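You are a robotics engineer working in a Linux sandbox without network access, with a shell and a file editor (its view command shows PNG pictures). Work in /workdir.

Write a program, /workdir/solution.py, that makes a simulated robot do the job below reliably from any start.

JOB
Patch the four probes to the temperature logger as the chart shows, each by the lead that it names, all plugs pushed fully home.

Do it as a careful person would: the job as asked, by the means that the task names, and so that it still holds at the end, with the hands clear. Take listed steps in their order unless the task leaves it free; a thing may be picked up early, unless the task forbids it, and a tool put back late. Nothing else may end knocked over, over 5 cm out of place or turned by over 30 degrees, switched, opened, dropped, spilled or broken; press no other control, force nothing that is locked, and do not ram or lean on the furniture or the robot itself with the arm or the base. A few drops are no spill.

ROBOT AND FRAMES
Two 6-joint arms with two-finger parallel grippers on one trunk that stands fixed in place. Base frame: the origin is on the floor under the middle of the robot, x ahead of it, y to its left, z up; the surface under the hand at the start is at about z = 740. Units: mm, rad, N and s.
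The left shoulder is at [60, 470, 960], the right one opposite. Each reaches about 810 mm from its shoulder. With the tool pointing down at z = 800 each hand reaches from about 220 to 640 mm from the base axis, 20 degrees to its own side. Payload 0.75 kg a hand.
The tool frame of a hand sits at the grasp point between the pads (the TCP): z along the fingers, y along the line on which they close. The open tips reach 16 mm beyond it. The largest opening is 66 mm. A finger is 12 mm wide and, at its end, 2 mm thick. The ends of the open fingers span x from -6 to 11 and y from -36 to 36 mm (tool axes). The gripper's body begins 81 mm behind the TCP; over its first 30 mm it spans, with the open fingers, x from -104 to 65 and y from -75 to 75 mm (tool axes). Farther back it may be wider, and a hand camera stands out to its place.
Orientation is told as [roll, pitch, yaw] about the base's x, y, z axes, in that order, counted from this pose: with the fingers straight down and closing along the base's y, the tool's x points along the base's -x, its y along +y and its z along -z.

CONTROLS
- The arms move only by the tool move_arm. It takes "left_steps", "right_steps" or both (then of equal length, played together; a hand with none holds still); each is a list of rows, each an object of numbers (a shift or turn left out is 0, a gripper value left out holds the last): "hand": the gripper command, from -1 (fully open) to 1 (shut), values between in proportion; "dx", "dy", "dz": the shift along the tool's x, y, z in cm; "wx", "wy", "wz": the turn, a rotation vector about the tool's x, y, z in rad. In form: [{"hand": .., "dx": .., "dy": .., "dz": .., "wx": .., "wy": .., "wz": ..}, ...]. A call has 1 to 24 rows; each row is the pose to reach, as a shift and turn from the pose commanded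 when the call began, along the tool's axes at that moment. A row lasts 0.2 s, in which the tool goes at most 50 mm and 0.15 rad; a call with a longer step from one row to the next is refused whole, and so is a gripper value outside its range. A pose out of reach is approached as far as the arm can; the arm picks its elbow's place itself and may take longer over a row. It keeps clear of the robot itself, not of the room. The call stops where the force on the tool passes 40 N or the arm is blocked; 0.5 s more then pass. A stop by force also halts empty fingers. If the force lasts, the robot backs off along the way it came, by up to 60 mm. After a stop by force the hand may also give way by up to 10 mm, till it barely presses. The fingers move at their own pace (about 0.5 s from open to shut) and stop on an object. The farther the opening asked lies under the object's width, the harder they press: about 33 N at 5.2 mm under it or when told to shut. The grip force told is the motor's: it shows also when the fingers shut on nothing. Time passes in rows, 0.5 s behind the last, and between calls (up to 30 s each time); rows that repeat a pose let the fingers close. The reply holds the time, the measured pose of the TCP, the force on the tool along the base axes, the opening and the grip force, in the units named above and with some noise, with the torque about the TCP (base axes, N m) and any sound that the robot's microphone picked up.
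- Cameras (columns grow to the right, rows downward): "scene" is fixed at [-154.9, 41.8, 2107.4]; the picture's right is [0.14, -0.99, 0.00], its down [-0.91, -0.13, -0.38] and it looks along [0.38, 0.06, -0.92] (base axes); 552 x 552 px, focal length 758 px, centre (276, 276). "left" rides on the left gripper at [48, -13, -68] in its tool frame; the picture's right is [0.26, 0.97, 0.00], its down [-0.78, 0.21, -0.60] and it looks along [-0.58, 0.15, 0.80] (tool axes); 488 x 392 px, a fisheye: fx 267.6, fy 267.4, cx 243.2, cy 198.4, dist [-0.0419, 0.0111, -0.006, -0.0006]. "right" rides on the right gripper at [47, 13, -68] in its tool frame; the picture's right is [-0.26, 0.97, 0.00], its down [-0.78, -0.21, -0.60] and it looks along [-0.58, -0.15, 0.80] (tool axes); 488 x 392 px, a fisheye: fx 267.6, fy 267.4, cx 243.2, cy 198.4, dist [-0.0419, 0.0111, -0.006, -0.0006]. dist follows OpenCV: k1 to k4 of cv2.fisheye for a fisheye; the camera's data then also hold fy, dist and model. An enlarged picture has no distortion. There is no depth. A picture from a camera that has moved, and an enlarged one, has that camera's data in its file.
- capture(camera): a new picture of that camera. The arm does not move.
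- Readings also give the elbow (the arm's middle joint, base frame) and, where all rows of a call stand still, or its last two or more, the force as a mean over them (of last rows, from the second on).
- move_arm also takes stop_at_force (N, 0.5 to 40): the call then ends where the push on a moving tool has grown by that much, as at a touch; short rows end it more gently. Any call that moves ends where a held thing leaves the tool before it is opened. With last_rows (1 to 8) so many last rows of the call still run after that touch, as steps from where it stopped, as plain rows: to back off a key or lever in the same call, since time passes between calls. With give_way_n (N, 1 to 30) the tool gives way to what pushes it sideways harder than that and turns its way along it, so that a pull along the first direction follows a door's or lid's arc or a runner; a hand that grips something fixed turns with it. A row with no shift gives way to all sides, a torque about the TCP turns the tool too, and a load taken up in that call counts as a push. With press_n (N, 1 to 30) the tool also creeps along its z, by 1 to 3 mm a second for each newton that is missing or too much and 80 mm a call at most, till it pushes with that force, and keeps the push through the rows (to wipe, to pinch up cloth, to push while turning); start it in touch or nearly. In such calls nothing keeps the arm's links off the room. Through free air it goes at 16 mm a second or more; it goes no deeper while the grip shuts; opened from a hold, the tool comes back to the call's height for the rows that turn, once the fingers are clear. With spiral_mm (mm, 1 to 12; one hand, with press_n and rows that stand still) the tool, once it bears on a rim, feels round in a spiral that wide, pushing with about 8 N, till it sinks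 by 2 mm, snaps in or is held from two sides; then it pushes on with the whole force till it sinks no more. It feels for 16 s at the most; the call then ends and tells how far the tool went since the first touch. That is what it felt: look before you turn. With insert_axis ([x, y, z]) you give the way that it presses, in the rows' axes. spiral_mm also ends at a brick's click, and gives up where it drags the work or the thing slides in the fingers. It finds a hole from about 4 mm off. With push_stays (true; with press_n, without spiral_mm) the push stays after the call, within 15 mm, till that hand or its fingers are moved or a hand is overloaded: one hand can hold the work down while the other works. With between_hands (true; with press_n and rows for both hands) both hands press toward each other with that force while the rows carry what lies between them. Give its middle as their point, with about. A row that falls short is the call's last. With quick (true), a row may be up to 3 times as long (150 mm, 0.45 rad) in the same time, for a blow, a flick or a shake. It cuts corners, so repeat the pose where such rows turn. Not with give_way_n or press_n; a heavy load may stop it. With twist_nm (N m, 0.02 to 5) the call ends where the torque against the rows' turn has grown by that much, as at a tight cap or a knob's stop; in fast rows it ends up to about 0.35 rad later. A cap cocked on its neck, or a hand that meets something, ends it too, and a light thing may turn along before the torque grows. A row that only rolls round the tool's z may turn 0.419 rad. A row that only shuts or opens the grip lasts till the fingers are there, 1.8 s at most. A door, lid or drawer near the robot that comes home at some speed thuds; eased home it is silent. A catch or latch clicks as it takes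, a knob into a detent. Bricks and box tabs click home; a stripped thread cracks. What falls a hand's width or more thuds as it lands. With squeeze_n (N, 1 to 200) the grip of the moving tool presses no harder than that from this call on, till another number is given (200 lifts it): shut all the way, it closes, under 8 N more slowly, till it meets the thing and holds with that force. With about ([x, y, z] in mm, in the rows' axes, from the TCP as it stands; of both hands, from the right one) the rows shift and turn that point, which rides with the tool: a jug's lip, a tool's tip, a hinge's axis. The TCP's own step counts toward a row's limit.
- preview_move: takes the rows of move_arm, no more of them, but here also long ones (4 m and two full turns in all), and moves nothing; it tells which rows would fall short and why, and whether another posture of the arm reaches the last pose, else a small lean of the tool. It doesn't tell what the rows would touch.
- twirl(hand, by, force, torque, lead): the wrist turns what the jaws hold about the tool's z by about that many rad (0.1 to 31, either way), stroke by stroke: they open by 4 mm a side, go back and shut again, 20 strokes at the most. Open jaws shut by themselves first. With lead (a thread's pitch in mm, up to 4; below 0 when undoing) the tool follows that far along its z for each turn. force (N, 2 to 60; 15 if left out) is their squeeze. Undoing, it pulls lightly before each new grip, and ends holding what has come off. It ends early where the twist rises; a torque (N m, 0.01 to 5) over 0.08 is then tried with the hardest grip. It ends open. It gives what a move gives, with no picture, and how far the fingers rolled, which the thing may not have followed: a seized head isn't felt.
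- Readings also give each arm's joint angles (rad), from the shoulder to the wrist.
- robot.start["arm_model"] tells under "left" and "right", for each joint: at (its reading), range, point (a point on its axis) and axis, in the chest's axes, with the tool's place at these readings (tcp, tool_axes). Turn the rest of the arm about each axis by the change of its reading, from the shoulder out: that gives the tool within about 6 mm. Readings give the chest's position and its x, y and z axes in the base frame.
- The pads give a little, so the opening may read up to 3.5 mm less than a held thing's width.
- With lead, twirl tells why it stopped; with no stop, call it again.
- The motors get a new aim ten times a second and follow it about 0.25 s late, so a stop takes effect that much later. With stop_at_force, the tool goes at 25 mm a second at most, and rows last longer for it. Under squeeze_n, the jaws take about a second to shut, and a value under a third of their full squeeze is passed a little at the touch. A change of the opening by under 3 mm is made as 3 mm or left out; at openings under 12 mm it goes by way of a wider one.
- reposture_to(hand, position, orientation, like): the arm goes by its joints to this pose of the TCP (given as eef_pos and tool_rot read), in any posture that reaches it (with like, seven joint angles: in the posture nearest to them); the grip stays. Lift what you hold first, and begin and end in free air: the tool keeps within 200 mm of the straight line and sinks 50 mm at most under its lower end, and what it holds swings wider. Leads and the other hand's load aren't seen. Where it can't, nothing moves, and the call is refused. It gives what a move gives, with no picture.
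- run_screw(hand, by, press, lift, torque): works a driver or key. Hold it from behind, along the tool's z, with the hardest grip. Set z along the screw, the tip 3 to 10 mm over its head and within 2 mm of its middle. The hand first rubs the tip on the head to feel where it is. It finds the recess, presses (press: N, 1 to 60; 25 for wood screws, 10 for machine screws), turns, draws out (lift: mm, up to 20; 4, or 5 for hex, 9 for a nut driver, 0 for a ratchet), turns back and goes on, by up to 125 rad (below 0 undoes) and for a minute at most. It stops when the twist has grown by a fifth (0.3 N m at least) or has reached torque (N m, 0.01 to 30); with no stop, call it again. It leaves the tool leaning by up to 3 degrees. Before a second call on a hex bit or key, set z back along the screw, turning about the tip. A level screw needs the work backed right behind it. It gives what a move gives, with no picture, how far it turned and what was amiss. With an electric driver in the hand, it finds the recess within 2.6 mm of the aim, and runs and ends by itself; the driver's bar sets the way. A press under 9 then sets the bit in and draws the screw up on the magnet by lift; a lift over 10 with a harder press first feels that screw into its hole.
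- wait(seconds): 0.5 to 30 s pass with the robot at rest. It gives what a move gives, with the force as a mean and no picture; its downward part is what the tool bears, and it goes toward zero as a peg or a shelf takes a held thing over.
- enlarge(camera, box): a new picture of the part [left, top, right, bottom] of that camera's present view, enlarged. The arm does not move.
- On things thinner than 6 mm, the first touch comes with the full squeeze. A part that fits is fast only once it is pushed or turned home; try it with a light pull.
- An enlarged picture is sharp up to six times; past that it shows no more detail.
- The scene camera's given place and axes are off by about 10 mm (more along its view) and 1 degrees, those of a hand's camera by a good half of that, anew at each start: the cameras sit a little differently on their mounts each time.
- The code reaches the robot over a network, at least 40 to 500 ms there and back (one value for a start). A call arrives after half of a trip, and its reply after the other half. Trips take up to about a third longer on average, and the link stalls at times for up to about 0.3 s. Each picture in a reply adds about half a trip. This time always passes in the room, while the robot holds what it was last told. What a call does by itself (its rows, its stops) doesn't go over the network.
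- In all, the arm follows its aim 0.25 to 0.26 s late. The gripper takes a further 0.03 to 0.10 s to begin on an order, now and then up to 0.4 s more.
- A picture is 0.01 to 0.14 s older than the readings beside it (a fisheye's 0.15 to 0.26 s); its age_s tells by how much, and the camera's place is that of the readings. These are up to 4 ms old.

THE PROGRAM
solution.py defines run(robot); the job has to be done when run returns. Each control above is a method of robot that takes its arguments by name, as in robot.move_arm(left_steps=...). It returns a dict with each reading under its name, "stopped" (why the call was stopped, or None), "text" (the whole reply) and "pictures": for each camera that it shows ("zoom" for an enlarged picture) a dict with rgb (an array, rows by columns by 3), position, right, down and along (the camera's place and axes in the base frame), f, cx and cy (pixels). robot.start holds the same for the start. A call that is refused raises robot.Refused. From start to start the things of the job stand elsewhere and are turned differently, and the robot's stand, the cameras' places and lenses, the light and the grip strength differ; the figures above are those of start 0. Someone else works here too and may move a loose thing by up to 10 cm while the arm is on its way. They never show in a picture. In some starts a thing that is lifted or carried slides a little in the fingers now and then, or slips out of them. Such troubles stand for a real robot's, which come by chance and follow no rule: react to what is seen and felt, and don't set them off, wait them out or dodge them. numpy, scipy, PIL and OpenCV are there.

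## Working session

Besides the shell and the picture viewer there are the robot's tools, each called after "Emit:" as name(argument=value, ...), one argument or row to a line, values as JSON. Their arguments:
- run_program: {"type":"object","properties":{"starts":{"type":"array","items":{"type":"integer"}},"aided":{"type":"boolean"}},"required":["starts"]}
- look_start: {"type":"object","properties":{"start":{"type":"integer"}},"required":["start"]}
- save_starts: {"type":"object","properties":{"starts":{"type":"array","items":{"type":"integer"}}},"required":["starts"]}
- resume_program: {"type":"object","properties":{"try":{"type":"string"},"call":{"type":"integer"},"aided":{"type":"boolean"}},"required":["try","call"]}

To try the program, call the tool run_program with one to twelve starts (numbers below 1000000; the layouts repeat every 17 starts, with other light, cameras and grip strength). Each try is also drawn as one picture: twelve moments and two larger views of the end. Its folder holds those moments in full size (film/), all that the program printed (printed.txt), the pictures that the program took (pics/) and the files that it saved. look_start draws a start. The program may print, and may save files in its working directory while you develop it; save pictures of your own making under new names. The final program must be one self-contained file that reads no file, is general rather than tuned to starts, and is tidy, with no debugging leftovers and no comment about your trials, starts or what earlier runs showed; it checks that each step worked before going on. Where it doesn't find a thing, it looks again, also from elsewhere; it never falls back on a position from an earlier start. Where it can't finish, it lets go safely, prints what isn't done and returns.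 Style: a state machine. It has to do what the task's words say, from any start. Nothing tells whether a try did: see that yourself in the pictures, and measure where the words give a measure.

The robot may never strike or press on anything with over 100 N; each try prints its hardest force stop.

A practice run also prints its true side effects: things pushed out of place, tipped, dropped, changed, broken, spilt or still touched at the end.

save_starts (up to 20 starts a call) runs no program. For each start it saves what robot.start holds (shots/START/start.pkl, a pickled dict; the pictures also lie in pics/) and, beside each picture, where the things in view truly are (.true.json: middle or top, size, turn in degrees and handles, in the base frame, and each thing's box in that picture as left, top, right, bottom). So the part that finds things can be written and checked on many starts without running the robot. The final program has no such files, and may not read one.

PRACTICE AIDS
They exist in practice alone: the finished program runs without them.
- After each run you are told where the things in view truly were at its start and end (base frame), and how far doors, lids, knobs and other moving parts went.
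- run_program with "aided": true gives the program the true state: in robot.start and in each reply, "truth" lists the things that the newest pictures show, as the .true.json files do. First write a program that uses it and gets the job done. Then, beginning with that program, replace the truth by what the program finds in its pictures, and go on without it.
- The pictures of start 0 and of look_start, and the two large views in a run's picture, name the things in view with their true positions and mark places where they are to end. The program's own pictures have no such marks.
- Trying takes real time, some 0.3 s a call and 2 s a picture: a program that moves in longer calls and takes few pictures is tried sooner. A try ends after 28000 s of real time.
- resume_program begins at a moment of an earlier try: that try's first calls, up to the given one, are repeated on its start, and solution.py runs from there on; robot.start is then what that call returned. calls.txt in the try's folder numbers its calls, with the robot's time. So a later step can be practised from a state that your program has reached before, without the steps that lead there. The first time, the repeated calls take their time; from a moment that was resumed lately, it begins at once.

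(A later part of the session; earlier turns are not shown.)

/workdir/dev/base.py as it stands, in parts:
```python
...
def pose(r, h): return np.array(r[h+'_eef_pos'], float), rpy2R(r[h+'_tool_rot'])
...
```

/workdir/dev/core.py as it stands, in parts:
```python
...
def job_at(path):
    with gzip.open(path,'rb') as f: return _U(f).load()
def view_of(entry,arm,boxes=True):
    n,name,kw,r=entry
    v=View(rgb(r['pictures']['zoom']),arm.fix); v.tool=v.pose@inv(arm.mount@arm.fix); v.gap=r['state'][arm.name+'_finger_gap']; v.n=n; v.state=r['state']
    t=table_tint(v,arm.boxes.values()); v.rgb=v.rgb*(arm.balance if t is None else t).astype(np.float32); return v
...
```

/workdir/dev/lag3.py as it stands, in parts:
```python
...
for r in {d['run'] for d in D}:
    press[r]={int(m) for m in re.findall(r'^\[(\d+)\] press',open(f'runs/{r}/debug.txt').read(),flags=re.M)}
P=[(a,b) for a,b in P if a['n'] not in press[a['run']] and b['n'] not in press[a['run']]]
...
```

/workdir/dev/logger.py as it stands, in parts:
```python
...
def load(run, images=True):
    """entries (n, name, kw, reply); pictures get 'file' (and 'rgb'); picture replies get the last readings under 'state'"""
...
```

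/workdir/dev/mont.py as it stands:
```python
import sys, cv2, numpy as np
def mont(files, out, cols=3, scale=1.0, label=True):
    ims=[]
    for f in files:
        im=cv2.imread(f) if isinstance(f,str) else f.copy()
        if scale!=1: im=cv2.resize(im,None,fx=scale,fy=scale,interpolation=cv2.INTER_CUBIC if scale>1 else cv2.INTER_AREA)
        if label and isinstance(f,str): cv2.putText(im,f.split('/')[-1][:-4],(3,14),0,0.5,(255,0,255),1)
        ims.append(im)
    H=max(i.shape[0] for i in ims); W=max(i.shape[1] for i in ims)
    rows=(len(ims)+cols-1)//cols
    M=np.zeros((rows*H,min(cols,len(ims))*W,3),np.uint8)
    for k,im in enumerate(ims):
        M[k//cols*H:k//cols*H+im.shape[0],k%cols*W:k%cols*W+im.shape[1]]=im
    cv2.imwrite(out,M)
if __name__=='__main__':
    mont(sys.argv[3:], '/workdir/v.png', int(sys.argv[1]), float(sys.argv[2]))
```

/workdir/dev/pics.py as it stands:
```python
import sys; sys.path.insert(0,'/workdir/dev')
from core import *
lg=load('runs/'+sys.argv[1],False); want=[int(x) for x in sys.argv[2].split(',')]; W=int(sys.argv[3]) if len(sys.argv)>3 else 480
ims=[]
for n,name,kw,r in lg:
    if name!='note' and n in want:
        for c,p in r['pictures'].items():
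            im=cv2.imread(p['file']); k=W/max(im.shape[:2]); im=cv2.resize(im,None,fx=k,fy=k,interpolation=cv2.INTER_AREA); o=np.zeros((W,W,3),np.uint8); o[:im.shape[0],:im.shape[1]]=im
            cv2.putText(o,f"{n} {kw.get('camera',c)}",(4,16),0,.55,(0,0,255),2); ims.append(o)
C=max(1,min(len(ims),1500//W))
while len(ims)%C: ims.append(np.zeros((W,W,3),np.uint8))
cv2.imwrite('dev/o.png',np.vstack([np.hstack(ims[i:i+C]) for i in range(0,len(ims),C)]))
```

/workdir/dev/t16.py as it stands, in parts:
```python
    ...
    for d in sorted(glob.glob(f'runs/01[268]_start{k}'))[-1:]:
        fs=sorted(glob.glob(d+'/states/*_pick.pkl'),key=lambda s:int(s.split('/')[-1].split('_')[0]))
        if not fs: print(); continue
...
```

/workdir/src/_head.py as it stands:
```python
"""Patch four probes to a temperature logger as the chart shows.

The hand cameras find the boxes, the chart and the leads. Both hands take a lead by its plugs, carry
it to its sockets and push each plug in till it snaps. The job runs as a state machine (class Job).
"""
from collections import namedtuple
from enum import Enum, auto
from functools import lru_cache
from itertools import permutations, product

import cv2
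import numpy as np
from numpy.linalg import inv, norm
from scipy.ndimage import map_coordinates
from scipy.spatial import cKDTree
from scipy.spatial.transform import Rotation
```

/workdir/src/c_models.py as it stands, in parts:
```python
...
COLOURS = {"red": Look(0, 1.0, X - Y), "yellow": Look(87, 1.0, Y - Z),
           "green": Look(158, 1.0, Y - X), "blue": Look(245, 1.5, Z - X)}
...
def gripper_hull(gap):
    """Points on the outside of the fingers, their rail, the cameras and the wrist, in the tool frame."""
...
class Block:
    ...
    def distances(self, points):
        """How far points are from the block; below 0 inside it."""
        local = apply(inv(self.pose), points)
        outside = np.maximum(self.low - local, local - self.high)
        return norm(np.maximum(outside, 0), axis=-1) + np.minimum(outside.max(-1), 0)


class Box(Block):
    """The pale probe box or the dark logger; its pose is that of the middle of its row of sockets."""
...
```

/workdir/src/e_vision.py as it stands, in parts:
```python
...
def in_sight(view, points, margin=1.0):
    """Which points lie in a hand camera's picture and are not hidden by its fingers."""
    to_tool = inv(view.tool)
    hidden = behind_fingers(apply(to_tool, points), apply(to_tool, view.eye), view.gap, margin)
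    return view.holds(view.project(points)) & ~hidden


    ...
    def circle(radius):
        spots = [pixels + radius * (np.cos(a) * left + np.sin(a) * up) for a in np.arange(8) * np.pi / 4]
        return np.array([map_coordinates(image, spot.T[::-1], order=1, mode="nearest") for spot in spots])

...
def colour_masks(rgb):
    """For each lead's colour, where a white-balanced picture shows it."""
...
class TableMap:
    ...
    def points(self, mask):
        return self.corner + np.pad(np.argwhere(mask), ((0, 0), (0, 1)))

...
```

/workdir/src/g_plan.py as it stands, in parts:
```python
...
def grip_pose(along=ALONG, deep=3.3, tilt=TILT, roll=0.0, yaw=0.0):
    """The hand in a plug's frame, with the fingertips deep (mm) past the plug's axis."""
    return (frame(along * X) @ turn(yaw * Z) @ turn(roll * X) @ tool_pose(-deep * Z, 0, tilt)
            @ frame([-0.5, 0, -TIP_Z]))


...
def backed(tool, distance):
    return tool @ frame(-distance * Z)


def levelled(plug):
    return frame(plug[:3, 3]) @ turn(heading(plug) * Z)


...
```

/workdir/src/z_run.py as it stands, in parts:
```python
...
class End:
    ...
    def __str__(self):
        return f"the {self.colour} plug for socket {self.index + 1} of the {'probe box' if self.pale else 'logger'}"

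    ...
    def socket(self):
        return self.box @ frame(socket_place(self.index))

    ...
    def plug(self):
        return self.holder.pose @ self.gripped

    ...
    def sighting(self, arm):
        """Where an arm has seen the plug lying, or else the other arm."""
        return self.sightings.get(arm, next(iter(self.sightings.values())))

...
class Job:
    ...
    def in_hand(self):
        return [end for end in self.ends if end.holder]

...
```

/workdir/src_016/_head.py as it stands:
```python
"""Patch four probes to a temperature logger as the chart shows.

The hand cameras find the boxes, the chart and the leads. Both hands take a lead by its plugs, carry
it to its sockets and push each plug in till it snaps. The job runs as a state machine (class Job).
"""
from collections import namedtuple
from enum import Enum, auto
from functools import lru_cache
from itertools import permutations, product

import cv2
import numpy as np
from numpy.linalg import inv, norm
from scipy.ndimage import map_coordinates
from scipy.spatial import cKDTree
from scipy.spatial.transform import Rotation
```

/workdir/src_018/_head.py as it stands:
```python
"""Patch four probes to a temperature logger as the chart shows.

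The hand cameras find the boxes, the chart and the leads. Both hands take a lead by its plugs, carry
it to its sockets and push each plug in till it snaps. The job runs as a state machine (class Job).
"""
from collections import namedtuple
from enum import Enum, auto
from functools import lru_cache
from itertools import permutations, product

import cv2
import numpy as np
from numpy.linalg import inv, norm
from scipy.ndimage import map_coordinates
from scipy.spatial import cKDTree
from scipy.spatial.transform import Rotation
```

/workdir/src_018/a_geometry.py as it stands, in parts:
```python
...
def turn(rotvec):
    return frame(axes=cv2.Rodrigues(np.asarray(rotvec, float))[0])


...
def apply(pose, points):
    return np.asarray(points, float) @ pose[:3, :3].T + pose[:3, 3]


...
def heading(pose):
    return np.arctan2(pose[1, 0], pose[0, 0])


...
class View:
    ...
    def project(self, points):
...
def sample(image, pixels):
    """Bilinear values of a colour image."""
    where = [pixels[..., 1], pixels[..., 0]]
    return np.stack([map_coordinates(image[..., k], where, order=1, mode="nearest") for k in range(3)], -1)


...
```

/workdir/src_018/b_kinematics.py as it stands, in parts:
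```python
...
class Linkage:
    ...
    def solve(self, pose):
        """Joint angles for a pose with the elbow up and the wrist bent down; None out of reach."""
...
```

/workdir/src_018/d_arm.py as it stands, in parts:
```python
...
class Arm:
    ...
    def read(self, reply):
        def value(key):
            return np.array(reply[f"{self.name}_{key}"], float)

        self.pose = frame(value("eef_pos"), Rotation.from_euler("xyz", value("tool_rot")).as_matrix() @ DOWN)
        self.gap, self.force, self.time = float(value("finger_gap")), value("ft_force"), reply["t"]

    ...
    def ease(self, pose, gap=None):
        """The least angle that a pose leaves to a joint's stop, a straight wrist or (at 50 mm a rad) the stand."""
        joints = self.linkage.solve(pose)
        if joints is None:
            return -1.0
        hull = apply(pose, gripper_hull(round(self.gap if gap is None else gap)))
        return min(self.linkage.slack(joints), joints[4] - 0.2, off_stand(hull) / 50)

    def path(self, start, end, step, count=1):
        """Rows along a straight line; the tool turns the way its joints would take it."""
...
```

View /workdir/dev/o.png

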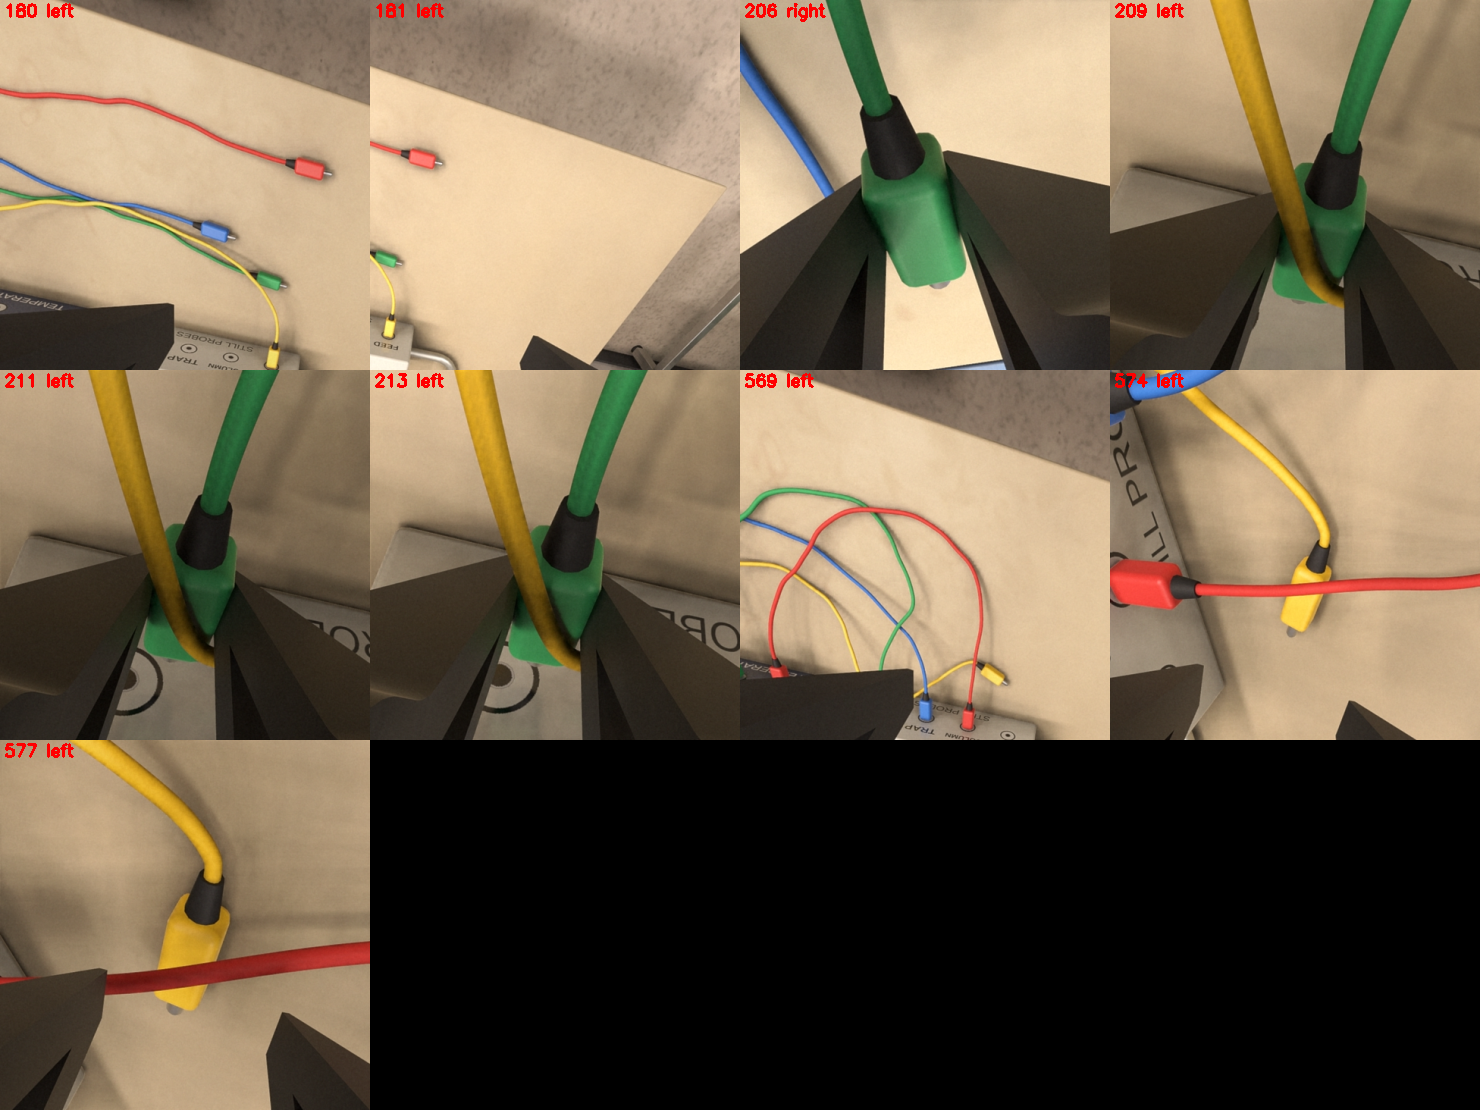

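```bash
cd /workdir && cat > dev/lg.py <<'E'
import re,sys
# lg.py run a b [exclude regex]
ex=sys.argv[4] if len(sys.argv)>4 else 'found|lying|ring|seen|APPROACH|GRIP|RECOVER|LIFT|BRING'
for l in open(f'/workdir/runs/{sys.argv[1]}/debug.txt'):
    m=re.match(r'\[(\d+)\]',l)
    if m and int(sys.argv[2])<=int(m[1])<=int(sys.argv[3]) and not re.search(ex,l): print(re.sub(r' +',' ',l.strip().replace(' plug for socket','').replace(' of the',''))[:120])
E
python3 dev/lg.py 019_start0 48 192 | paste -sd'|' | sed 's/|\(\[[0-9]*\] grip\)/\n\1/g'; echo; python3 dev/lg.py 019_start11 270 470 | paste -sd'|' | sed 's/|\(\[[0-9]*\] grip\)/\n\1/g' | cut -c1-420
```

```text
[51] grip [-2.5 0.2 0.7] [-14.3 -22.9 -22.9] 25.2 23.26 7.83|[56] off [ 0.2 1.4 -16.3]|[58] off [ 1.4 -0.4 -16.3]|[59] pre [ 3.9 1. -7.7] [-12.7 3.2 12.4]|[61] at [ 4.3 -1.3 -7. ] [-18.9 0.5 22. ]|[62] gap 10.9|[63] slid 0.0 [ 6.6 -2.8 -2.7]|[63] SETBACK the fingers did not close on the blue 3 probe box alone|[66] SURVEY None
[74] grip [1.5 0.2 0.7] [-14.3 -22.9 -22.9] 25.2 24.99 8.13|[79] off [ 0.4 0.3 -17.2]|[80] pre [ 2.8 0.2 -8.5] [-14.4 2.9 13.1]|[82] at [ 3.4 -1.2 -6.5] [-16.4 1.1 19.5]|[83] gap 10.9|[84] slid 0.0 [ 6.6 -3.4 -0.7]|[84] SETBACK the fingers did not close on the blue 3 probe box alone|[87] SURVEY None
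[95] grip [1.5 0.2 0.7] [-14.3 -22.9 -22.9] 25.2 26.8 9.49|[100] off [ 1.9 0.2 -19.9]|[101] pre [ 2.4 0.1 -6.1] [-11.3 1.9 13. ]|[103] at [ 2.4 -2. -5.6] [-15.6 3.8 18.9]|[104] gap 10.9|[105] slid 0.0 [ 4.5 -4.3 -1.6]|[105] SETBACK the fingers did not close on the blue 3 probe box alone|[108] SURVEY None
[116] grip [-6.1 1.7 4.4] [-14.3 -22.9 -22.9] 25.2 33.58 9.42|[121] off [ 1.2 1.3 -17.5]|[123] off [ 0.5 0.1 -15.8]|[124] pre [ 0.7 0.2 -3.3] [-9.4 2.3 8.5]|[126] at [ 1. -0.8 -1.6] [-9.2 2.7 9. ]|[127] gap 0.0|[127] SETBACK the fingers did not close on the blue 3 probe box alone|[130] SURVEY None
[138] grip [1.5 0.2 0.7] [-14.3 -22.9 -22.9] 25.2 30.6 9.16|[143] off [ -0.6 -1.6 -16.9]|[145] off [ -0.4 -2.1 -15.8]|[147] off [ 0.6 0.2 -13.8]|[148] pre [ 1.2 0.6 -6. ] [-13.9 4.2 12.7]|[150] at [ 1.3 -1.8 -5.6] [-16.5 2. 22. ]|[151] gap 11.2|[152] slid 0.0 [ 5.7 -4.3 -1.2]|[152] SETBACK the fingers did not close on the blue 3 probe box alone|[155] SURVEY None
[163] grip [-6.5 -0.1 0.1] [-14.3 -22.9 -15.5] 30.2 6.9 36.33|[168] off [ -0.8 1.8 -16.9]|[169] pre [ 0.2 -0.8 -2.8] [-8. 1.7 7.9]|[171] at [ 0.3 -0.8 -0.8] [-9.4 2.3 9.6]|[172] gap 12.9|[173] slid 12.9 [ 6.5 -1.8 2.6]
[176] grip [ 2.6 0. -3.1] [180. 0. -31.5] 25.0 13.5 57.38|[181] off [ -0.5 0.2 -16.3]|[182] at [ 0.5 -3.5 -3.8] [-8.6 -6.8 11.3]|[183] gap 12.9|[183] LAY_DOWN the yellow 3 logger|[185] laid [ 386.9 -112. 740.7] [-3.9 -3.9 13.2]|[190] held [-6.9 0.3 17. ] [-5.8 2.1 7. ] 0.01 12.9|[191] ALIGN the yellow 1 probe box

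[272] SURVEY None
[280] grip [-2.5 -0.1 0.3] [ -0. 22.9 -22.9] 27.73 3.12 224.91|[285] off [ -1. -0.1 -18. ]|[286] pre [-0.1 -0.4 -5.3] [ 3.3 -2.3 10.5]|[288] at [-0.5 -0.7 -3.4] [ 2.7 -1. 21.8]|[289] gap 12.7
[292] grip [-2.5 0.7 1.4] [ -0. -28.6 -22.9] 28.36 4.5 227.0|[297] off [ -0.6 1. -16. ]|[298] pre [-0.7 -0.3 -5.7] [5.9 5.3 9. ]|[300] at [-0.2 -0.7 -2.7] [ 2.4 2.5 10.6]|[301] gap 16.2|[301] SETBACK the fingers did not close on the red 1 logger alone
[310] grip [-6.5 0.7 1.4] [ -0. -28.6 -22.9] 28.36 5.52 228.38|[315] off [ 0.2 -0.6 -13.4]|[316] pre [ 0.4 -0.7 -5.5] [5. 5.2 7. ]|[318] at [-0.1 -0.5 -2.7] [5.2 7. 7.3]|[319] gap 15.9|[319] SETBACK the fingers did not close on the red 1 logger alone
[328] grip [1.5 0.7 1.4] [ -0. -28.6 -22.9] 28.36 6.58 230.37|[333] off [ 0.8 1.7 -18.3]|[334] pre [-1. 1.7 -6.3] [5.8 6. 9.1]|[336] at [-0.8 0.9 -3.4] [ 5.9 5.4 12.3]|[337] gap 16.5|[337] SETBACK the fingers did not close on the red 1 logger alone|[342] held [-3.4 0.5 16.4] [-1.3 2.6 20.1] -0.03 12.7|[343] ALIGN the red 2 probe box|[345] held [-3.7 0.4 16.8] [-1.7 2.4 19.8] -0.04 12.7|[345] tip [-21.4 -4.2 7.1] [-0.
[370] grip [-6.5 0.7 1.4] [ -0. -28.6 -22.9] 28.36 6.45 231.61|[375] off [ 0.3 0.7 -17.1]|[376] pre [ 0.3 0.6 -6.5] [ 5. 6. 10.1]|[378] at [ 0.2 0.4 -3.6] [ 3.8 0.6 13. ]|[379] gap 16.2|[379] SETBACK the fingers did not close on the red 1 logger alone|[382] SURVEY None
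[390] grip [-6.5 0.7 1.4] [ -0. -28.6 -22.9] 28.36 7.35 231.44|[395] off [ 0.8 1.3 -15.6]|[396] pre [-0.6 1.7 -6.6] [4.9 6.3 8.3]|[398] at [ 0.1 0.8 -3.8] [ 2. -2. 10.]|[399] gap 15.9|[399] SETBACK the fingers did not close on the red 1 logger alone|[402] SURVEY None
[410] grip [1.5 0.7 1.4] [ -0. -28.6 -22.9] 28.36 8.97 231.87|[415] off [ 2.3 0.1 -16.6]|[416] pre [ 1. 0.1 -6.3] [6.5 7.1 9.1]|[418] at [ 0.7 0.2 -3.8] [ 2.3 -0.1 10.8]|[419] gap 16.2|[419] SETBACK the fingers did not close on the red 1 logger alone|[422] SURVEY None
[430] grip [-6.5 1.7 2.4] [ -0. -34.4 -22.9] 28.95 10.17 232.44|[435] off [ 1. -1. -13.]|[436] pre [ 1. -0. -6.6] [5.8 6.7 4.5]|[438] at [ 0.9 -0.5 -2.8] [5.3 7.8 8.2]|[439] gap 16.2|[439] SETBACK the fingers did not close on the red 1 logger alone|[442] SURVEY None
[450] grip [-6.5 1.7 2.4] [ -0. -34.4 -22.9] 28.95 11.85 233.53|[455] off [ 1.5 -0.9 -14.6]|[456] pre [ 0.4 0.2 -6.7] [6.2 6. 7.3]|[458] at [-0.1 0.4 -3.2] [6.4 4.8 9.2]|[459] gap 12.7|[461] held [-5.5 -0.7 19.1] [-3.2 0.9 17.4] 0.02 12.7|[462] ALIGN the red 1 logger|[464] held [-5.5 -0.7 19.1] [-3.2 0.9 17.4] 0.05 12.7|[464] tip [-21.2 3.4 7.1] [ 0.4 -0.2 0.1] F [0.4 1.6 2.7]|[466] held [-5.5 -0.6 19. ] [-3.2 1. 17.
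```

```bash
cd /workdir && cat > dev/t20.py <<'E'
import sys; sys.path.insert(0,'/workdir/dev')
from core import *
job=job_at(sorted(glob.glob('runs/019_start0/states/5*_grip.pkl'))[0]); end,arm=job.picks[0]; plug=end.sighting(arm); level=levelled(plug)
print(plug[:3,3],np.degrees(heading(plug)),[ (e.index,e.box[:3,3].round(1),round(np.degrees(heading(e.box)),1)) for e in job.ends if e.pale],arm.boxes[True].pose[:3,3])
box=Box([e for e in job.ends if e.pale and e.index==1][0].box,True)
for skew in (-.25,0,.25):
  for tilt in (0,.13,.27,.4,.55):
    s=f'{skew:5} {tilt:4}'
    for roll in (-.3,-.4,-.5,-.6,-.7):
        t=level@grip_pose(0,2,tilt,roll,skew); j=arm.linkage.solve(t)
        s+=f' | {arm.ease(t,25):5.2f} {arm.ease(backed(t,50),34):5.2f} d{box.distances(apply(t,gripper_hull(22))).min():5.1f}'
    print(s, j if skew==0 and tilt==.4 else '')
print(arm.linkage.limits.T)
E
python3 dev/t20.py; python3 dev/pics.py 019_start0 51,53,56,58 370
```

```text
[479.863 292.014 747.523] 89.73371629052428 [(0, array([486.4, 276.2, 782.3]), np.float64(-0.5)), (1, array([487.7, 276.6, 784.8]), np.float64(-0.6)), (2, array([488.2, 276. , 786.9]), np.float64(-0.6)), (3, array([488.7, 276.2, 788.7]), np.float64(-0.1))] [487.495 282.908 788.537]
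-0.25    0 |  0.18  0.28 d-16.6 |  0.03  0.11 d-10.5 | -0.10 -0.04 d -4.8 | -0.04 -0.07 d -4.3 |  0.12  0.08 d -3.7 
-0.25 0.13 |  0.26  0.36 d-14.1 |  0.14  0.23 d -7.7 |  0.07  0.12 d -4.5 |  0.09  0.10 d -3.9 |  0.19  0.18 d -3.3 
-0.25 0.27 |  0.39  0.49 d-11.6 |  0.30  0.38 d -5.0 |  0.01  0.13 d -4.1 |  0.19  0.06 d -3.5 |  0.31  0.34 d -2.8 
-0.25  0.4 |  0.47  0.52 d -9.5 |  0.25  0.31 d -4.3 | -0.01  0.07 d -3.8 |  0.11  0.03 d -3.2 |  0.38  0.30 d -2.6 
-0.25 0.55 |  0.37  0.41 d -9.5 |  0.19  0.23 d -4.0 | -0.02  0.04 d -3.7 |  0.06  0.00 d -3.5 |  0.27  0.22 d -3.1 
    0    0 |  0.23  0.33 d-11.3 |  0.12  0.21 d -5.0 | -0.07  0.12 d -4.0 |  0.09  0.11 d -3.5 |  0.19  0.20 d -2.9 
    0 0.13 |  0.37  0.47 d-12.1 |  0.28  0.37 d -6.1 | -0.05  0.07 d -4.3 |  0.24  0.12 d -3.8 |  0.30  0.33 d -3.3 
    0 0.27 |  0.42  0.46 d-13.3 |  0.21  0.26 d -7.6 | -0.04  0.03 d -4.6 |  0.13  0.05 d -4.2 |  0.38  0.31 d -3.7 
    0  0.4 |  0.35  0.38 d-14.6 |  0.17  0.21 d -9.3 | -0.03  0.02 d -4.9 |  0.06  0.01 d -4.6 |  0.27  0.22 d -4.1 [ 0.729  0.686  1.909 -1.278  0.796 -2.782]
    0 0.55 |  0.30  0.33 d-16.3 |  0.14  0.18 d-11.6 | -0.02  0.02 d -6.7 |  0.01 -0.03 d -4.9 |  0.19  0.14 d -4.5 
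 0.25    0 |  0.32  0.42 d-14.9 |  0.13  0.20 d -8.8 |  0.04 -0.07 d -4.8 |  0.25  0.27 d -4.3 |  0.32  0.36 d -3.7 
 0.25 0.13 |  0.31  0.34 d-17.4 |  0.09  0.14 d-11.5 | -0.02 -0.08 d -5.5 |  0.23  0.15 d -4.7 |  0.45  0.39 d -4.1 
 0.25 0.27 |  0.25  0.28 d-21.2 |  0.08  0.12 d-15.6 | -0.06 -0.06 d-10.0 |  0.13  0.08 d -5.0 |  0.32  0.27 d -4.5 
 0.25  0.4 |  0.22  0.25 d-25.8 |  0.07  0.10 d-21.3 | -0.08 -0.05 d-16.7 |  0.07  0.03 d-12.0 |  0.23  0.19 d -7.4 
 0.25 0.55 |  0.21  0.23 d-30.9 |  0.08  0.11 d-27.6 | -0.06 -0.02 d-24.2 |  0.02 -0.02 d-20.7 |  0.16  0.12 d-17.1 
[[-3.054 -1.815  0.035 -3.054 -1.833 -3.054]
 [ 3.054  1.222  3.107  3.054  2.199  3.054]]
```

View /workdir/dev/o.png

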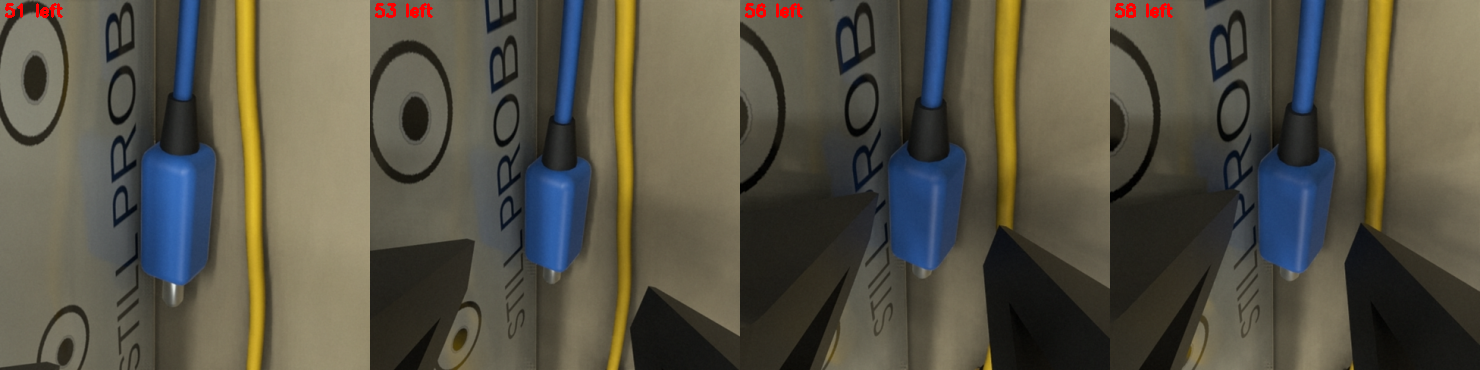

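```bash
cd /workdir && cat > dev/t21.py <<'E'
import sys; sys.path.insert(0,'/workdir/dev')
from core import *
ims={c:np.full((330,700,3),255,np.uint8) for c in COLOURS}; rng=np.random.default_rng(0)
for d in sorted(glob.glob('runs/01[89]_start*')):
    seen=set(); col=rng.integers(0,200,3).tolist()
    for f in sorted(glob.glob(d+'/states/*_pick.pkl')+glob.glob(d+'/states/*_approach.pkl'),key=lambda s:int(s.split('/')[-1].split('_')[0])):
        job=job_at(f)
        for c in COLOURS:
            lead=[e for e in job.ends if e.colour==c]
            if c in seen or not all(e.home for e in lead): continue
            seen.add(c)
            for a,m in job.maps.items():
                S=[a.boxes[e.pale].socket(e.index)[:3,3] for e in lead]; mid=(S[0]+S[1])/2
                P=m.points(m.masks[c])-mid
                P=P[P[:,1]*a.side>-10]
                for x,y,_ in P[::5]:
                    if -330<x<0 and abs(y)<350: ims[c][int(-x),int(350-y)]=col
                for s in S: cv2.circle(ims[c],(int(350-(s-mid)[1]),3),4,col,-1)
for c,im in ims.items():
    cv2.putText(im,c,(5,320),0,.7,(0,0,0))
    im[::50,::4]=150; im[::4,::50]=150
I=list(ims.values()); cv2.imwrite('dev/o.png',np.vstack([np.hstack(I[:2]),np.hstack(I[2:])]))
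E
python3 dev/t21.py
```

```text
(no output)
```

View /workdir/dev/o.png

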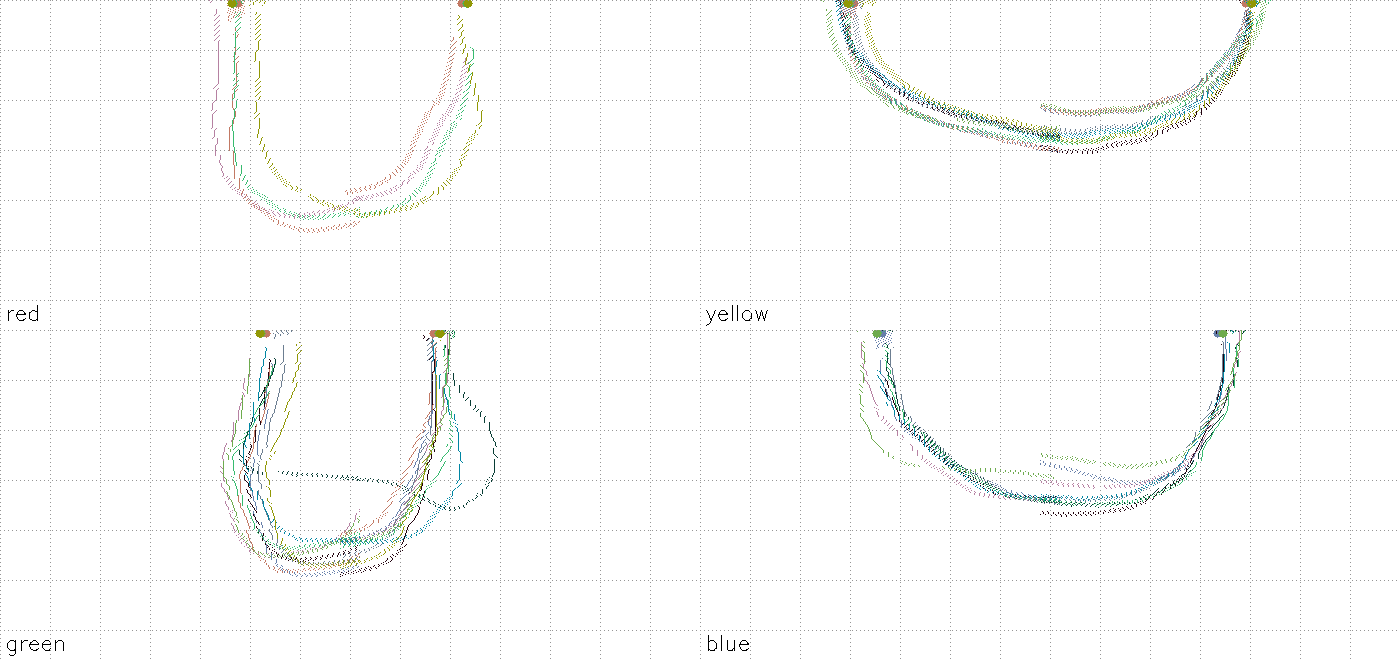

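```bash
cd /workdir && cat > dev/contact.py <<'E'
import re,sys,glob,numpy as np
vec=lambda s:np.array(s.split(),float)
rows=[]
for f in sorted(sum((glob.glob(f'/workdir/runs/{r}_*/debug.txt') for r in sys.argv[1].split(',')),[])):
    L=open(f).read().split('\n')
    for i,l in enumerate(L):
        if '] PUSH' in l:
            pre=next(x for x in L[i::-1] if '] tip' in x or 'REGRIP' in x)
            if 'REGRIP' in pre: continue
            pre=vec(re.findall(r'\[([^\]]*)\]',pre)[1]); P=[]; k=i+1
            while '] press' in L[k]: P.append(L[k]); k+=1
            T=[vec(re.findall(r'\[([^\]]*)\]',p)[1]) for p in P]; ok=any('snap' in p for p in P)
            fin=next((vec(re.findall(r'\[([^\]]*)\]',x)[1]) for x in L[k:k+6] if '] tip' in x),T[-1])
            rows.append((ok,f[14:-10],l.split(']')[0][1:],pre,T[0],fin))
for ok,f,n,pre,a,b in rows:
    if not ok: print('FAIL',f,n,'pre',pre,'first',a,'end',b)
G=[r for r in rows if r[0]]; np.set_printoptions(precision=2,suppress=True)
for nm,A in (('pre',[r[3] for r in G]),('first',[r[4] for r in G]),('final',[r[5] for r in G]),('first-pre',[r[4]-r[3] for r in rows]),('first-final',[r[4]-r[5] for r in G])): print(nm,np.mean(A,0),np.std(A,0))
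print(len(G),len(rows))
E
python3 dev/contact.py 018,019; cat > dev/t22.py <<'E'
import sys; sys.path.insert(0,'/workdir/dev')
from core import *
def cover(view,colour,pose):
    xs=np.arange(-31,15.1,1.0); r=np.interp(xs,[-25.1,-25,-15.1,-15],[2,3,4.8,7])
    pts=np.concatenate([np.stack([xs,k*r*.7,r],1) for k in (-1,-.5,0,.5,1)]); pts=apply(pose,pts); pts=pts[in_sight(view,pts)]
    if len(pts)<10: return 0,0
    m=colour_masks(sample(view.rgb,view.project(pts))[None]); return int(np.any([v for k,v in m.items() if k!=colour],0).sum()),len(pts)
for d in sorted(glob.glob('runs/019_*')+glob.glob('runs/016_start11')):
    lg={e[0]:e for e in load(d,False) if e[1]=='enlarge'}; out=[]
    for f in sorted(glob.glob(d+'/states/*_push.pkl')+glob.glob(d+'/states/*_align.pkl'),key=lambda s:int(s.split('/')[-1].split('_')[0])):
        n=int(f.split('/')[-1].split('_')[0]); job=job_at(f)
        for e in job.in_hand():
            k=max(k for k in lg if k<=n and lg[k][2]['camera']==e.holder.name)
            if n-k>3: continue
            try: v=view_of(lg[k],e.holder)
            except Exception: continue
            c,t=cover(v,e.colour,v.tool@e.held@turn(e.twist*X))
            if c: out.append(f'{k}:{c}/{t}')
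    print(d,*out)
E
python3 dev/t22.py
```

```text
FAIL 019_start0 201 pre [-2.  -0.3 -1.2] first [ 0.4 -1.1 -0.5] end [ 0.3 -0.8 -0.4]
FAIL 019_start0 219 pre [-4.6 -0.1  0.3] first [ 1.1  0.2 -0.2] end [ 1.   0.  -0.2]
FAIL 019_start13 341 pre [-4.   0.3 -0.3] first [-0.1 -0.  -4.6] end [ -0.9  -2.4 -12.4]
FAIL 019_start15 341 pre [-2.1 -0.6  0.7] first [ 0.2  0.6 -1.5] end [ 1.  -0.  -0.5]
FAIL 019_start5 336 pre [-1.6  0.2  1.8] first [ 0.4 -2.5 -4.8] end [ -1.4  -4.2 -11.2]
FAIL 019_start6 218 pre [-4.3 -0.3  0.4] first [ 0.9  0.2 -0.8] end [ 0.4  0.3 -0. ]
FAIL 019_start6 239 pre [-2.3  0.7  1.4] first [0.7 0.1 0.7] end [ 7.  -0.4  1.1]
pre [-3.66 -0.01 -0.01] [1.49 0.59 0.54]
first [ 1.95 -0.05  0.17] [0.79 0.43 0.44]
final [10.13 -0.1  -0.03] [0.74 0.47 0.62]
first-pre [ 5.44 -0.06  0.  ] [1.81 0.77 1.11]
first-final [-8.19  0.05  0.2 ] [0.57 0.44 0.62]
82 89
runs/016_start11 143:2/235 226:3/229 272:29/235 284:48/235 376:4/221 490:46/235 510:31/235 528:42/235 629:27/225 651:43/222
runs/019_start0 427:5/235 478:3/235
runs/019_start11
runs/019_start13 111:2/235 205:58/235 217:57/235 630:10/235
runs/019_start15 281:10/228
runs/019_start5 325:4/235
runs/019_start6
```

```bash
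cd /workdir && python3 dev/lg.py 019_start5 324 353 'found|ring|held|RECOVER|LIFT|BRING'; python3 dev/lg.py 019_start13 333 388 'found|ring|held|RECOVER|LIFT|BRING' | cut -c1-90;  python3 dev/lg.py 019_start6 228 250 'found|ring|RECOVER|LIFT|BRING' | tail -14
```

```text
[326] ALIGN the red 1 logger
[328] tip [-24.2 7.6 6.9] [ 0.3 -0.3 0.5] F [-0.8 -0.9 1.9]
[330] tip [-15.7 -2.4 -1.7] [-0.4 0.2 0. ] F [-7. -9.6 1.6]
[332] tip [-7.6 -0.2 0.6] [ 0.1 0.6 -0.5] F [ -9.2 -12.7 1.5]
[334] tip [-3.7 3.1 2.7] [ 0.7 -0.3 0.1] F [-1.7 -2.6 2.6]
[336] tip [-1.6 0.2 1.8] [ 0.3 -0.2 0.1] F [0.4 1.7 1.1]
[336] PUSH the red 1 logger
[337] press 3.0 (1, 0, 0) [ 0.4 -2.5 -4.8] [-10.6 -12.8 1.9] None None
[338] press 3.37 (3, 0, 0) [ 0.5 -2.5 -4.8] [-6.9 -3.4 1.9] None None
[339] press 3.47 (6, 0, 0) [ 0.5 -2.5 -5. ] [-7.4 -0.4 1.3] None None
[340] press 3.46 (10, 0, 0) [ 0.5 -2.6 -5. ] [-8.2 5. 2.6] None None
[341] press 0.46 (0, 0, 0) [ -1.7 -4.1 -11.7] [ 7.3 9.9 -3.6] None None
[342] tip [ -1.4 -4.2 -11.2] [-0.6 -0.5 -0.1] F [ 7.3 9.9 -3.6]
[342] SETBACK the red 1 logger did not go home
[343] press -18 (0, 0, 0) [-17.1 -5.8 -11.2] [ 7.9 11. -4. ] None None
[345] ALIGN the red 1 logger
[347] tip [-21.2 2.6 6.3] [ 0.4 -0.5 0. ] F [1.9 2.2 2.2]
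[349] tip [-15.7 -0.3 1.5] [0.7 0.1 0.5] F [0.8 0.9 1.6]
[351] tip [-9.3 -0.9 -0.7] [ 0. 0.2 -0.1] F [ -9.2 -13.1 1.3]
[353] tip [-4.9 0.6 -0.5] [ 0. 0.4 -0.2] F [ -9.1 -12.7 1.2]
[353] PUSH the red 1 logger
[333] ALIGN the blue 4 logger
[335] tip [-24.5 5.5 11.7] [ 0.5 0.2 -0. ] F [-0.2 -0.6 2.5]
[337] tip [-17.5 0.6 0.3] [ 0.5 -0.5 0.3] F [-5.4 -3.8 2.3]
[339] tip [-7.6 1.8 1.3] [ 0.3 -0.1 0.2] F [-11. -8.3 1. ]
[341] tip [-4. 0.3 -0.3] [-0.2 0.4 -0.1] F [-10.1 -8.7 1.8]
[341] PUSH the blue 4 logger
[342] press 3.0 (1, 0, 0) [-0.1 -0. -4.6] [-12.5 -10. 1.7] None None
[343] press 3.0 (3, 0, 0) [ 0.1 0.6 -5.1] [-16.2 -10.2 2.7] None None
[344] press 3.14 (6, 0, 0) [ 0.2 0.6 -5.3] [-9.4 -1.3 4.2] None None
[345] press 3.21 (10, 0, 0) [ 0.3 0.8 -5.2] [-22.7 -9.6 1.7] None None
[346] press 0.34 (0, 0, 0) [ -1.5 -1.7 -13. ] [ 8.7 8.3 -3.4] None None
[347] tip [ -0.9 -2.4 -12.4] [-0.6 0.3 -0.4] F [ 8.7 8.3 -3.4]
[347] SETBACK the blue 4 logger did not go home
[348] press -5.93 (-2, 0, 0) [-10.3 2.4 -7.1] [12.2 9.5 -2.4] None None
[349] press -18 (0, 0, 0) [-17.3 -4.3 -11.9] [11.1 8.7 -4.2] None None
[352] ALIGN the blue 4 logger
[354] tip [-25.9 5.6 6.8] [ 0.6 -0.4 -0. ] F [1.3 1.7 2. ]
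[356] tip [-13.7 -2.8 1.8] [-0. -0. -0.3] F [-10.3 -9.1 1.8]
[358] tip [-8.8 1.7 -0.1] [ 0. 0.5 -0.1] F [-10.4 -8.4 1.9]
[360] tip [-4.3 0.5 1. ] [-0. 0.2 -0. ] F [-10.9 -9. 1. ]
[362] tip [-1.1 0.6 2.4] [ 0.1 -0.6 0.2] F [-2.8 -2.5 2. ]
[362] SETBACK the blue 4 logger does not line up with its socket
[363] press -18 (0, 0, 0) [-15.6 -4.1 -8.6] [10.5 9.6 -3.3] None None
[365] ALIGN the blue 4 logger
[367] tip [-23.1 1.9 7.1] [ 0.6 -0.3 -0.1] F [1.8 1.7 1.7]
[369] tip [-16.4 2.3 1.5] [ 0.3 0.4 -0.2] F [-10.5 -9.1 1.2]
[371] tip [-7.9 0.6 1.9] [-0.1 0.4 0. ] F [-10.4 -8.3 1.5]
[373] tip [-3.9 2.2 2.7] [ 0.4 -0.6 0.4] F [-3.6 -2.8 2.9]
[375] tip [-3.6 -2.9 -3.7] [-0.4 0. -0.3] F [-11. -8.7 1.8]
[375] SETBACK the blue 4 logger does not line up with its socket
[376] press -18 (0, 0, 0) [-14.2 -2.6 -7.4] [11.9 9.5 -3.8] None None
[378] ALIGN the blue 4 logger
[380] tip [-22.1 -0.1 8. ] [ 0.5 -0.4 -0.3] F [0.8 0.4 2.9]
[382] tip [-16.8 -0.6 0.5] [-0.9 -0.6 -0.4] F [-8.7 -9.4 0.9]
[384] tip [-8.9 3.3 0.3] [-0. 0.2 -0.1] F [-10.5 -8.6 1. ]
[386] tip [-6. 0.4 -0.3] [0.1 0.1 0.1] F [-9.1 -7.4 1.3]
[386] PUSH the blue 4 logger
[387] press 3.0 (1, 0, 0) [1.8 0.2 0.4] [-16.1 -11.4 4.3] None None
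[388] press 4.77 (3, 0, 0) [ 2.4 -0.1 0.3] [-15.1 -8.1 4.2] None None
[240] press 3.0 (1, 0, 0) [0.7 0.1 0.7] [-6.5 -5.2 7.1] None None
[241] press 3.74 (3, 0, 0) [2.3 0. 0.5] [-18.4 -15.1 7.3] None None
[242] press 5.27 (6, 0, 0) [ 4.5 -0.1 0.2] [-22.3 -16. 4.5] None None
[243] press 7.46 (10, 0, 0) [ 5.6 0.1 -0.4] [-25.9 -15. 7.3] None None
[244] press 8.55 (13, 0, 0) [ 7.3 0.1 -0.5] [-23.8 -10.1 6.6] None None
[245] press 10.0 (16, 0, 0) [ 7.2 -0.5 -0.6] [-7.6 -7.4 4.5] None stopped in row 4 (right hand): the force on the tool p
[246] held [-4. -0.3 13.3] [-1.9 5.6 9.1] 0.04 13.0
[246] tip [ 7. -0.4 1.1] [-0.7 -2.6 -1.6] F [-7.6 -7.4 4.5]
[246] bias right [-1.9 -0.3 1.8]
[246] SETBACK the green 2 logger did not go home
[247] press 1.96 (-2, 0, 0) [ 6.4 -0.3 0.9] [15.1 12.1 -4.7] None None
[248] press 1.38 (-5, 0, 0) [ 5.8 -0.2 1. ] [18. 11.3 -4.2] None None
[249] press 0.8 (-8, 0, 0) [-30.4 25. -1. ] [ 5. 6. -1.6] None None
[250] press -18 (0, 0, 0) [-21.3 1.4 -11.6] [ 9.4 10.9 -3.9] None None
```

```bash
cd /workdir && sed -n 1,40p dev/lagdata.py | cut -c1-200; cat dev/joints.py | cut -c1-220; head -c 1500 dev/lag3.py
```

```text
import sys; sys.path.insert(0,'/workdir/dev')
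from core import *
rowsout=[]
for run in sorted(glob.glob('runs/016_*')+glob.glob('runs/012_*')):
    lg=load(run,False); arms=arms_of(dict(lg[0][3],pictures={c:rgb(p) for c,p in lg[0][3]['pictures'].items()}))
    for arm in arms:
        h=arm.name; aim=arm.pose; prev=None; tprev=0
        for n,name,kw,r in lg[1:]:
            if name!='move_arm': continue
            rows=kw.get(h+'_steps'); old=aim
            if rows:
                w=rows[-1]; aim=aim@frame(10*np.array([w['dx'],w['dy'],w['dz']]))@turn([w['wx'],w['wy'],w['wz']])
            pose=read_pose(r,h); stop=bool(r['stopped'] or 'out of reach' in r['text'])
            if rows and stop: aim=pose
            q=np.array(r[h+'_joint angles'])[MOVING]
            if rows and prev is not None:
                qa=arm.linkage.solve(aim); qp=arm.linkage.solve(pose); qo=arm.linkage.solve(old)
                if qa is not None and qp is not None and qo is not None:
                    sh=arm.linkage.points[1]
                    rowsout.append(dict(run=run[5:],h=h,n=n,t=r['t'],dt=r['t']-tprev,rows=len(rows),stop=stop,asked=qa-qo,made=q-prev,lag=qa-qp,q=q,reach=norm((apply(pose,[0,0,-150])-sh)[:2]),F=np.arr
                tprev=r['t']
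            prev=q
pickle.dump(rowsout,open('dev/lag.pkl','wb')); print(len(rowsout))
import sys; sys.path.insert(0,'/workdir/dev')
from core import *
run,a,b,h=sys.argv[1],int(sys.argv[2]),int(sys.argv[3]),sys.argv[4]
lg=load('runs/'+run,False); arm={x.name:x for x in arms_of(dict(lg[0][3],pictures={c:rgb(p) for c,p in lg[0][3]['pictures'].items()}))}[h]
aim=arm.pose; prev=None
for n,name,kw,r in lg[1:]:
    if name!='move_arm': continue
    rows=kw.get(h+'_steps')
    old=aim
    if rows:
        w=rows[-1]; aim=aim@frame(10*np.array([w['dx'],w['dy'],w['dz']]))@turn([w['wx'],w['wy'],w['wz']])
    pose=read_pose(r,h)
    if rows and (r['stopped'] or 'out of reach' in r['text']): aim=pose
    q=np.array(r[h+'_joint angles'])[MOVING]
    if a<=n<=b and rows:
        qa=arm.linkage.solve(aim); qp=arm.linkage.solve(pose)
        print(n,round(r['t'],1),len(rows),'aim-pose',(aim-pose)[:3,3].round(1),'dq aim',((qa-arm.linkage.solve(old))*1000).round(0),'made',((q-prev)*1000).round(0),'lag',((qa-qp)*1000).round(0),'q3',q[2].round(2))
    prev=q
import pickle,numpy as np
np.set_printoptions(precision=1,suppress=True,linewidth=170)
D=[d for d in pickle.load(open('dev/lag.pkl','rb')) if d['run'][:3]!='012']
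P=[(a,b) for a,b in zip(D,D[1:]) if a['run']==b['run'] and a['h']==b['h'] and not a['stop'] and not b['stop'] and b['dt']<5 and max(np.linalg.norm(x['err']) for x in (a,b))<22]
import re
for a,b in P: b['made']=b['asked']-(b['lag']-a['lag'])
press={}
for r in {d['run'] for d in D}:
    press[r]={int(m) for m in re.findall(r'^\[(\d+)\] press',open(f'runs/{r}/debug.txt').read(),flags=re.M)}
P=[(a,b) for a,b in P if a['n'] not in press[a['run']] and b['n'] not in press[a['run']]]
for j in range(6):
    print('joint',j)
    for lo,hi in ((250,400),(400,500),(500,600)):
        s=''
        for sa,sb in ((1,1),(-1,-1),(1,-1),(-1,1)):
            v=np.array([1000*(b['asked'][j]-b['made'][j])*sb for a,b in P if lo<b['reach']<=hi and a['made'][j]*sa>.004 and .004<b['made'][j]*sb<.25])
            s+=f" {sa:+d}{sb:+d}: n{len(v):3d} "+(f"{np.median(v):5.1f}±{(np.percentile(v,84)-np.percentile(v,16))/2:4.1f} |" if len(v) else '           |')
        print('  ',lo,s)
S=[(a,b) for a,b in P if all(a['made'][j]*b['made'][j]>0 and abs(b['made'][j])>.004 and abs(a['made'][j])>.004 and abs(b['made'][j])<.2 for j in (1,2))]
E_=np.array([1000*(b['lag']-a['lag']) for a,b in S]); print(len(S)); np.set_printoptions(precision=2); print(np.corrcoef(E_.T)); print(E_.std(0))
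for (a,b) in S[::5]: print(b['run'][4:],b['h'][0],b['n'],round(b['d
```

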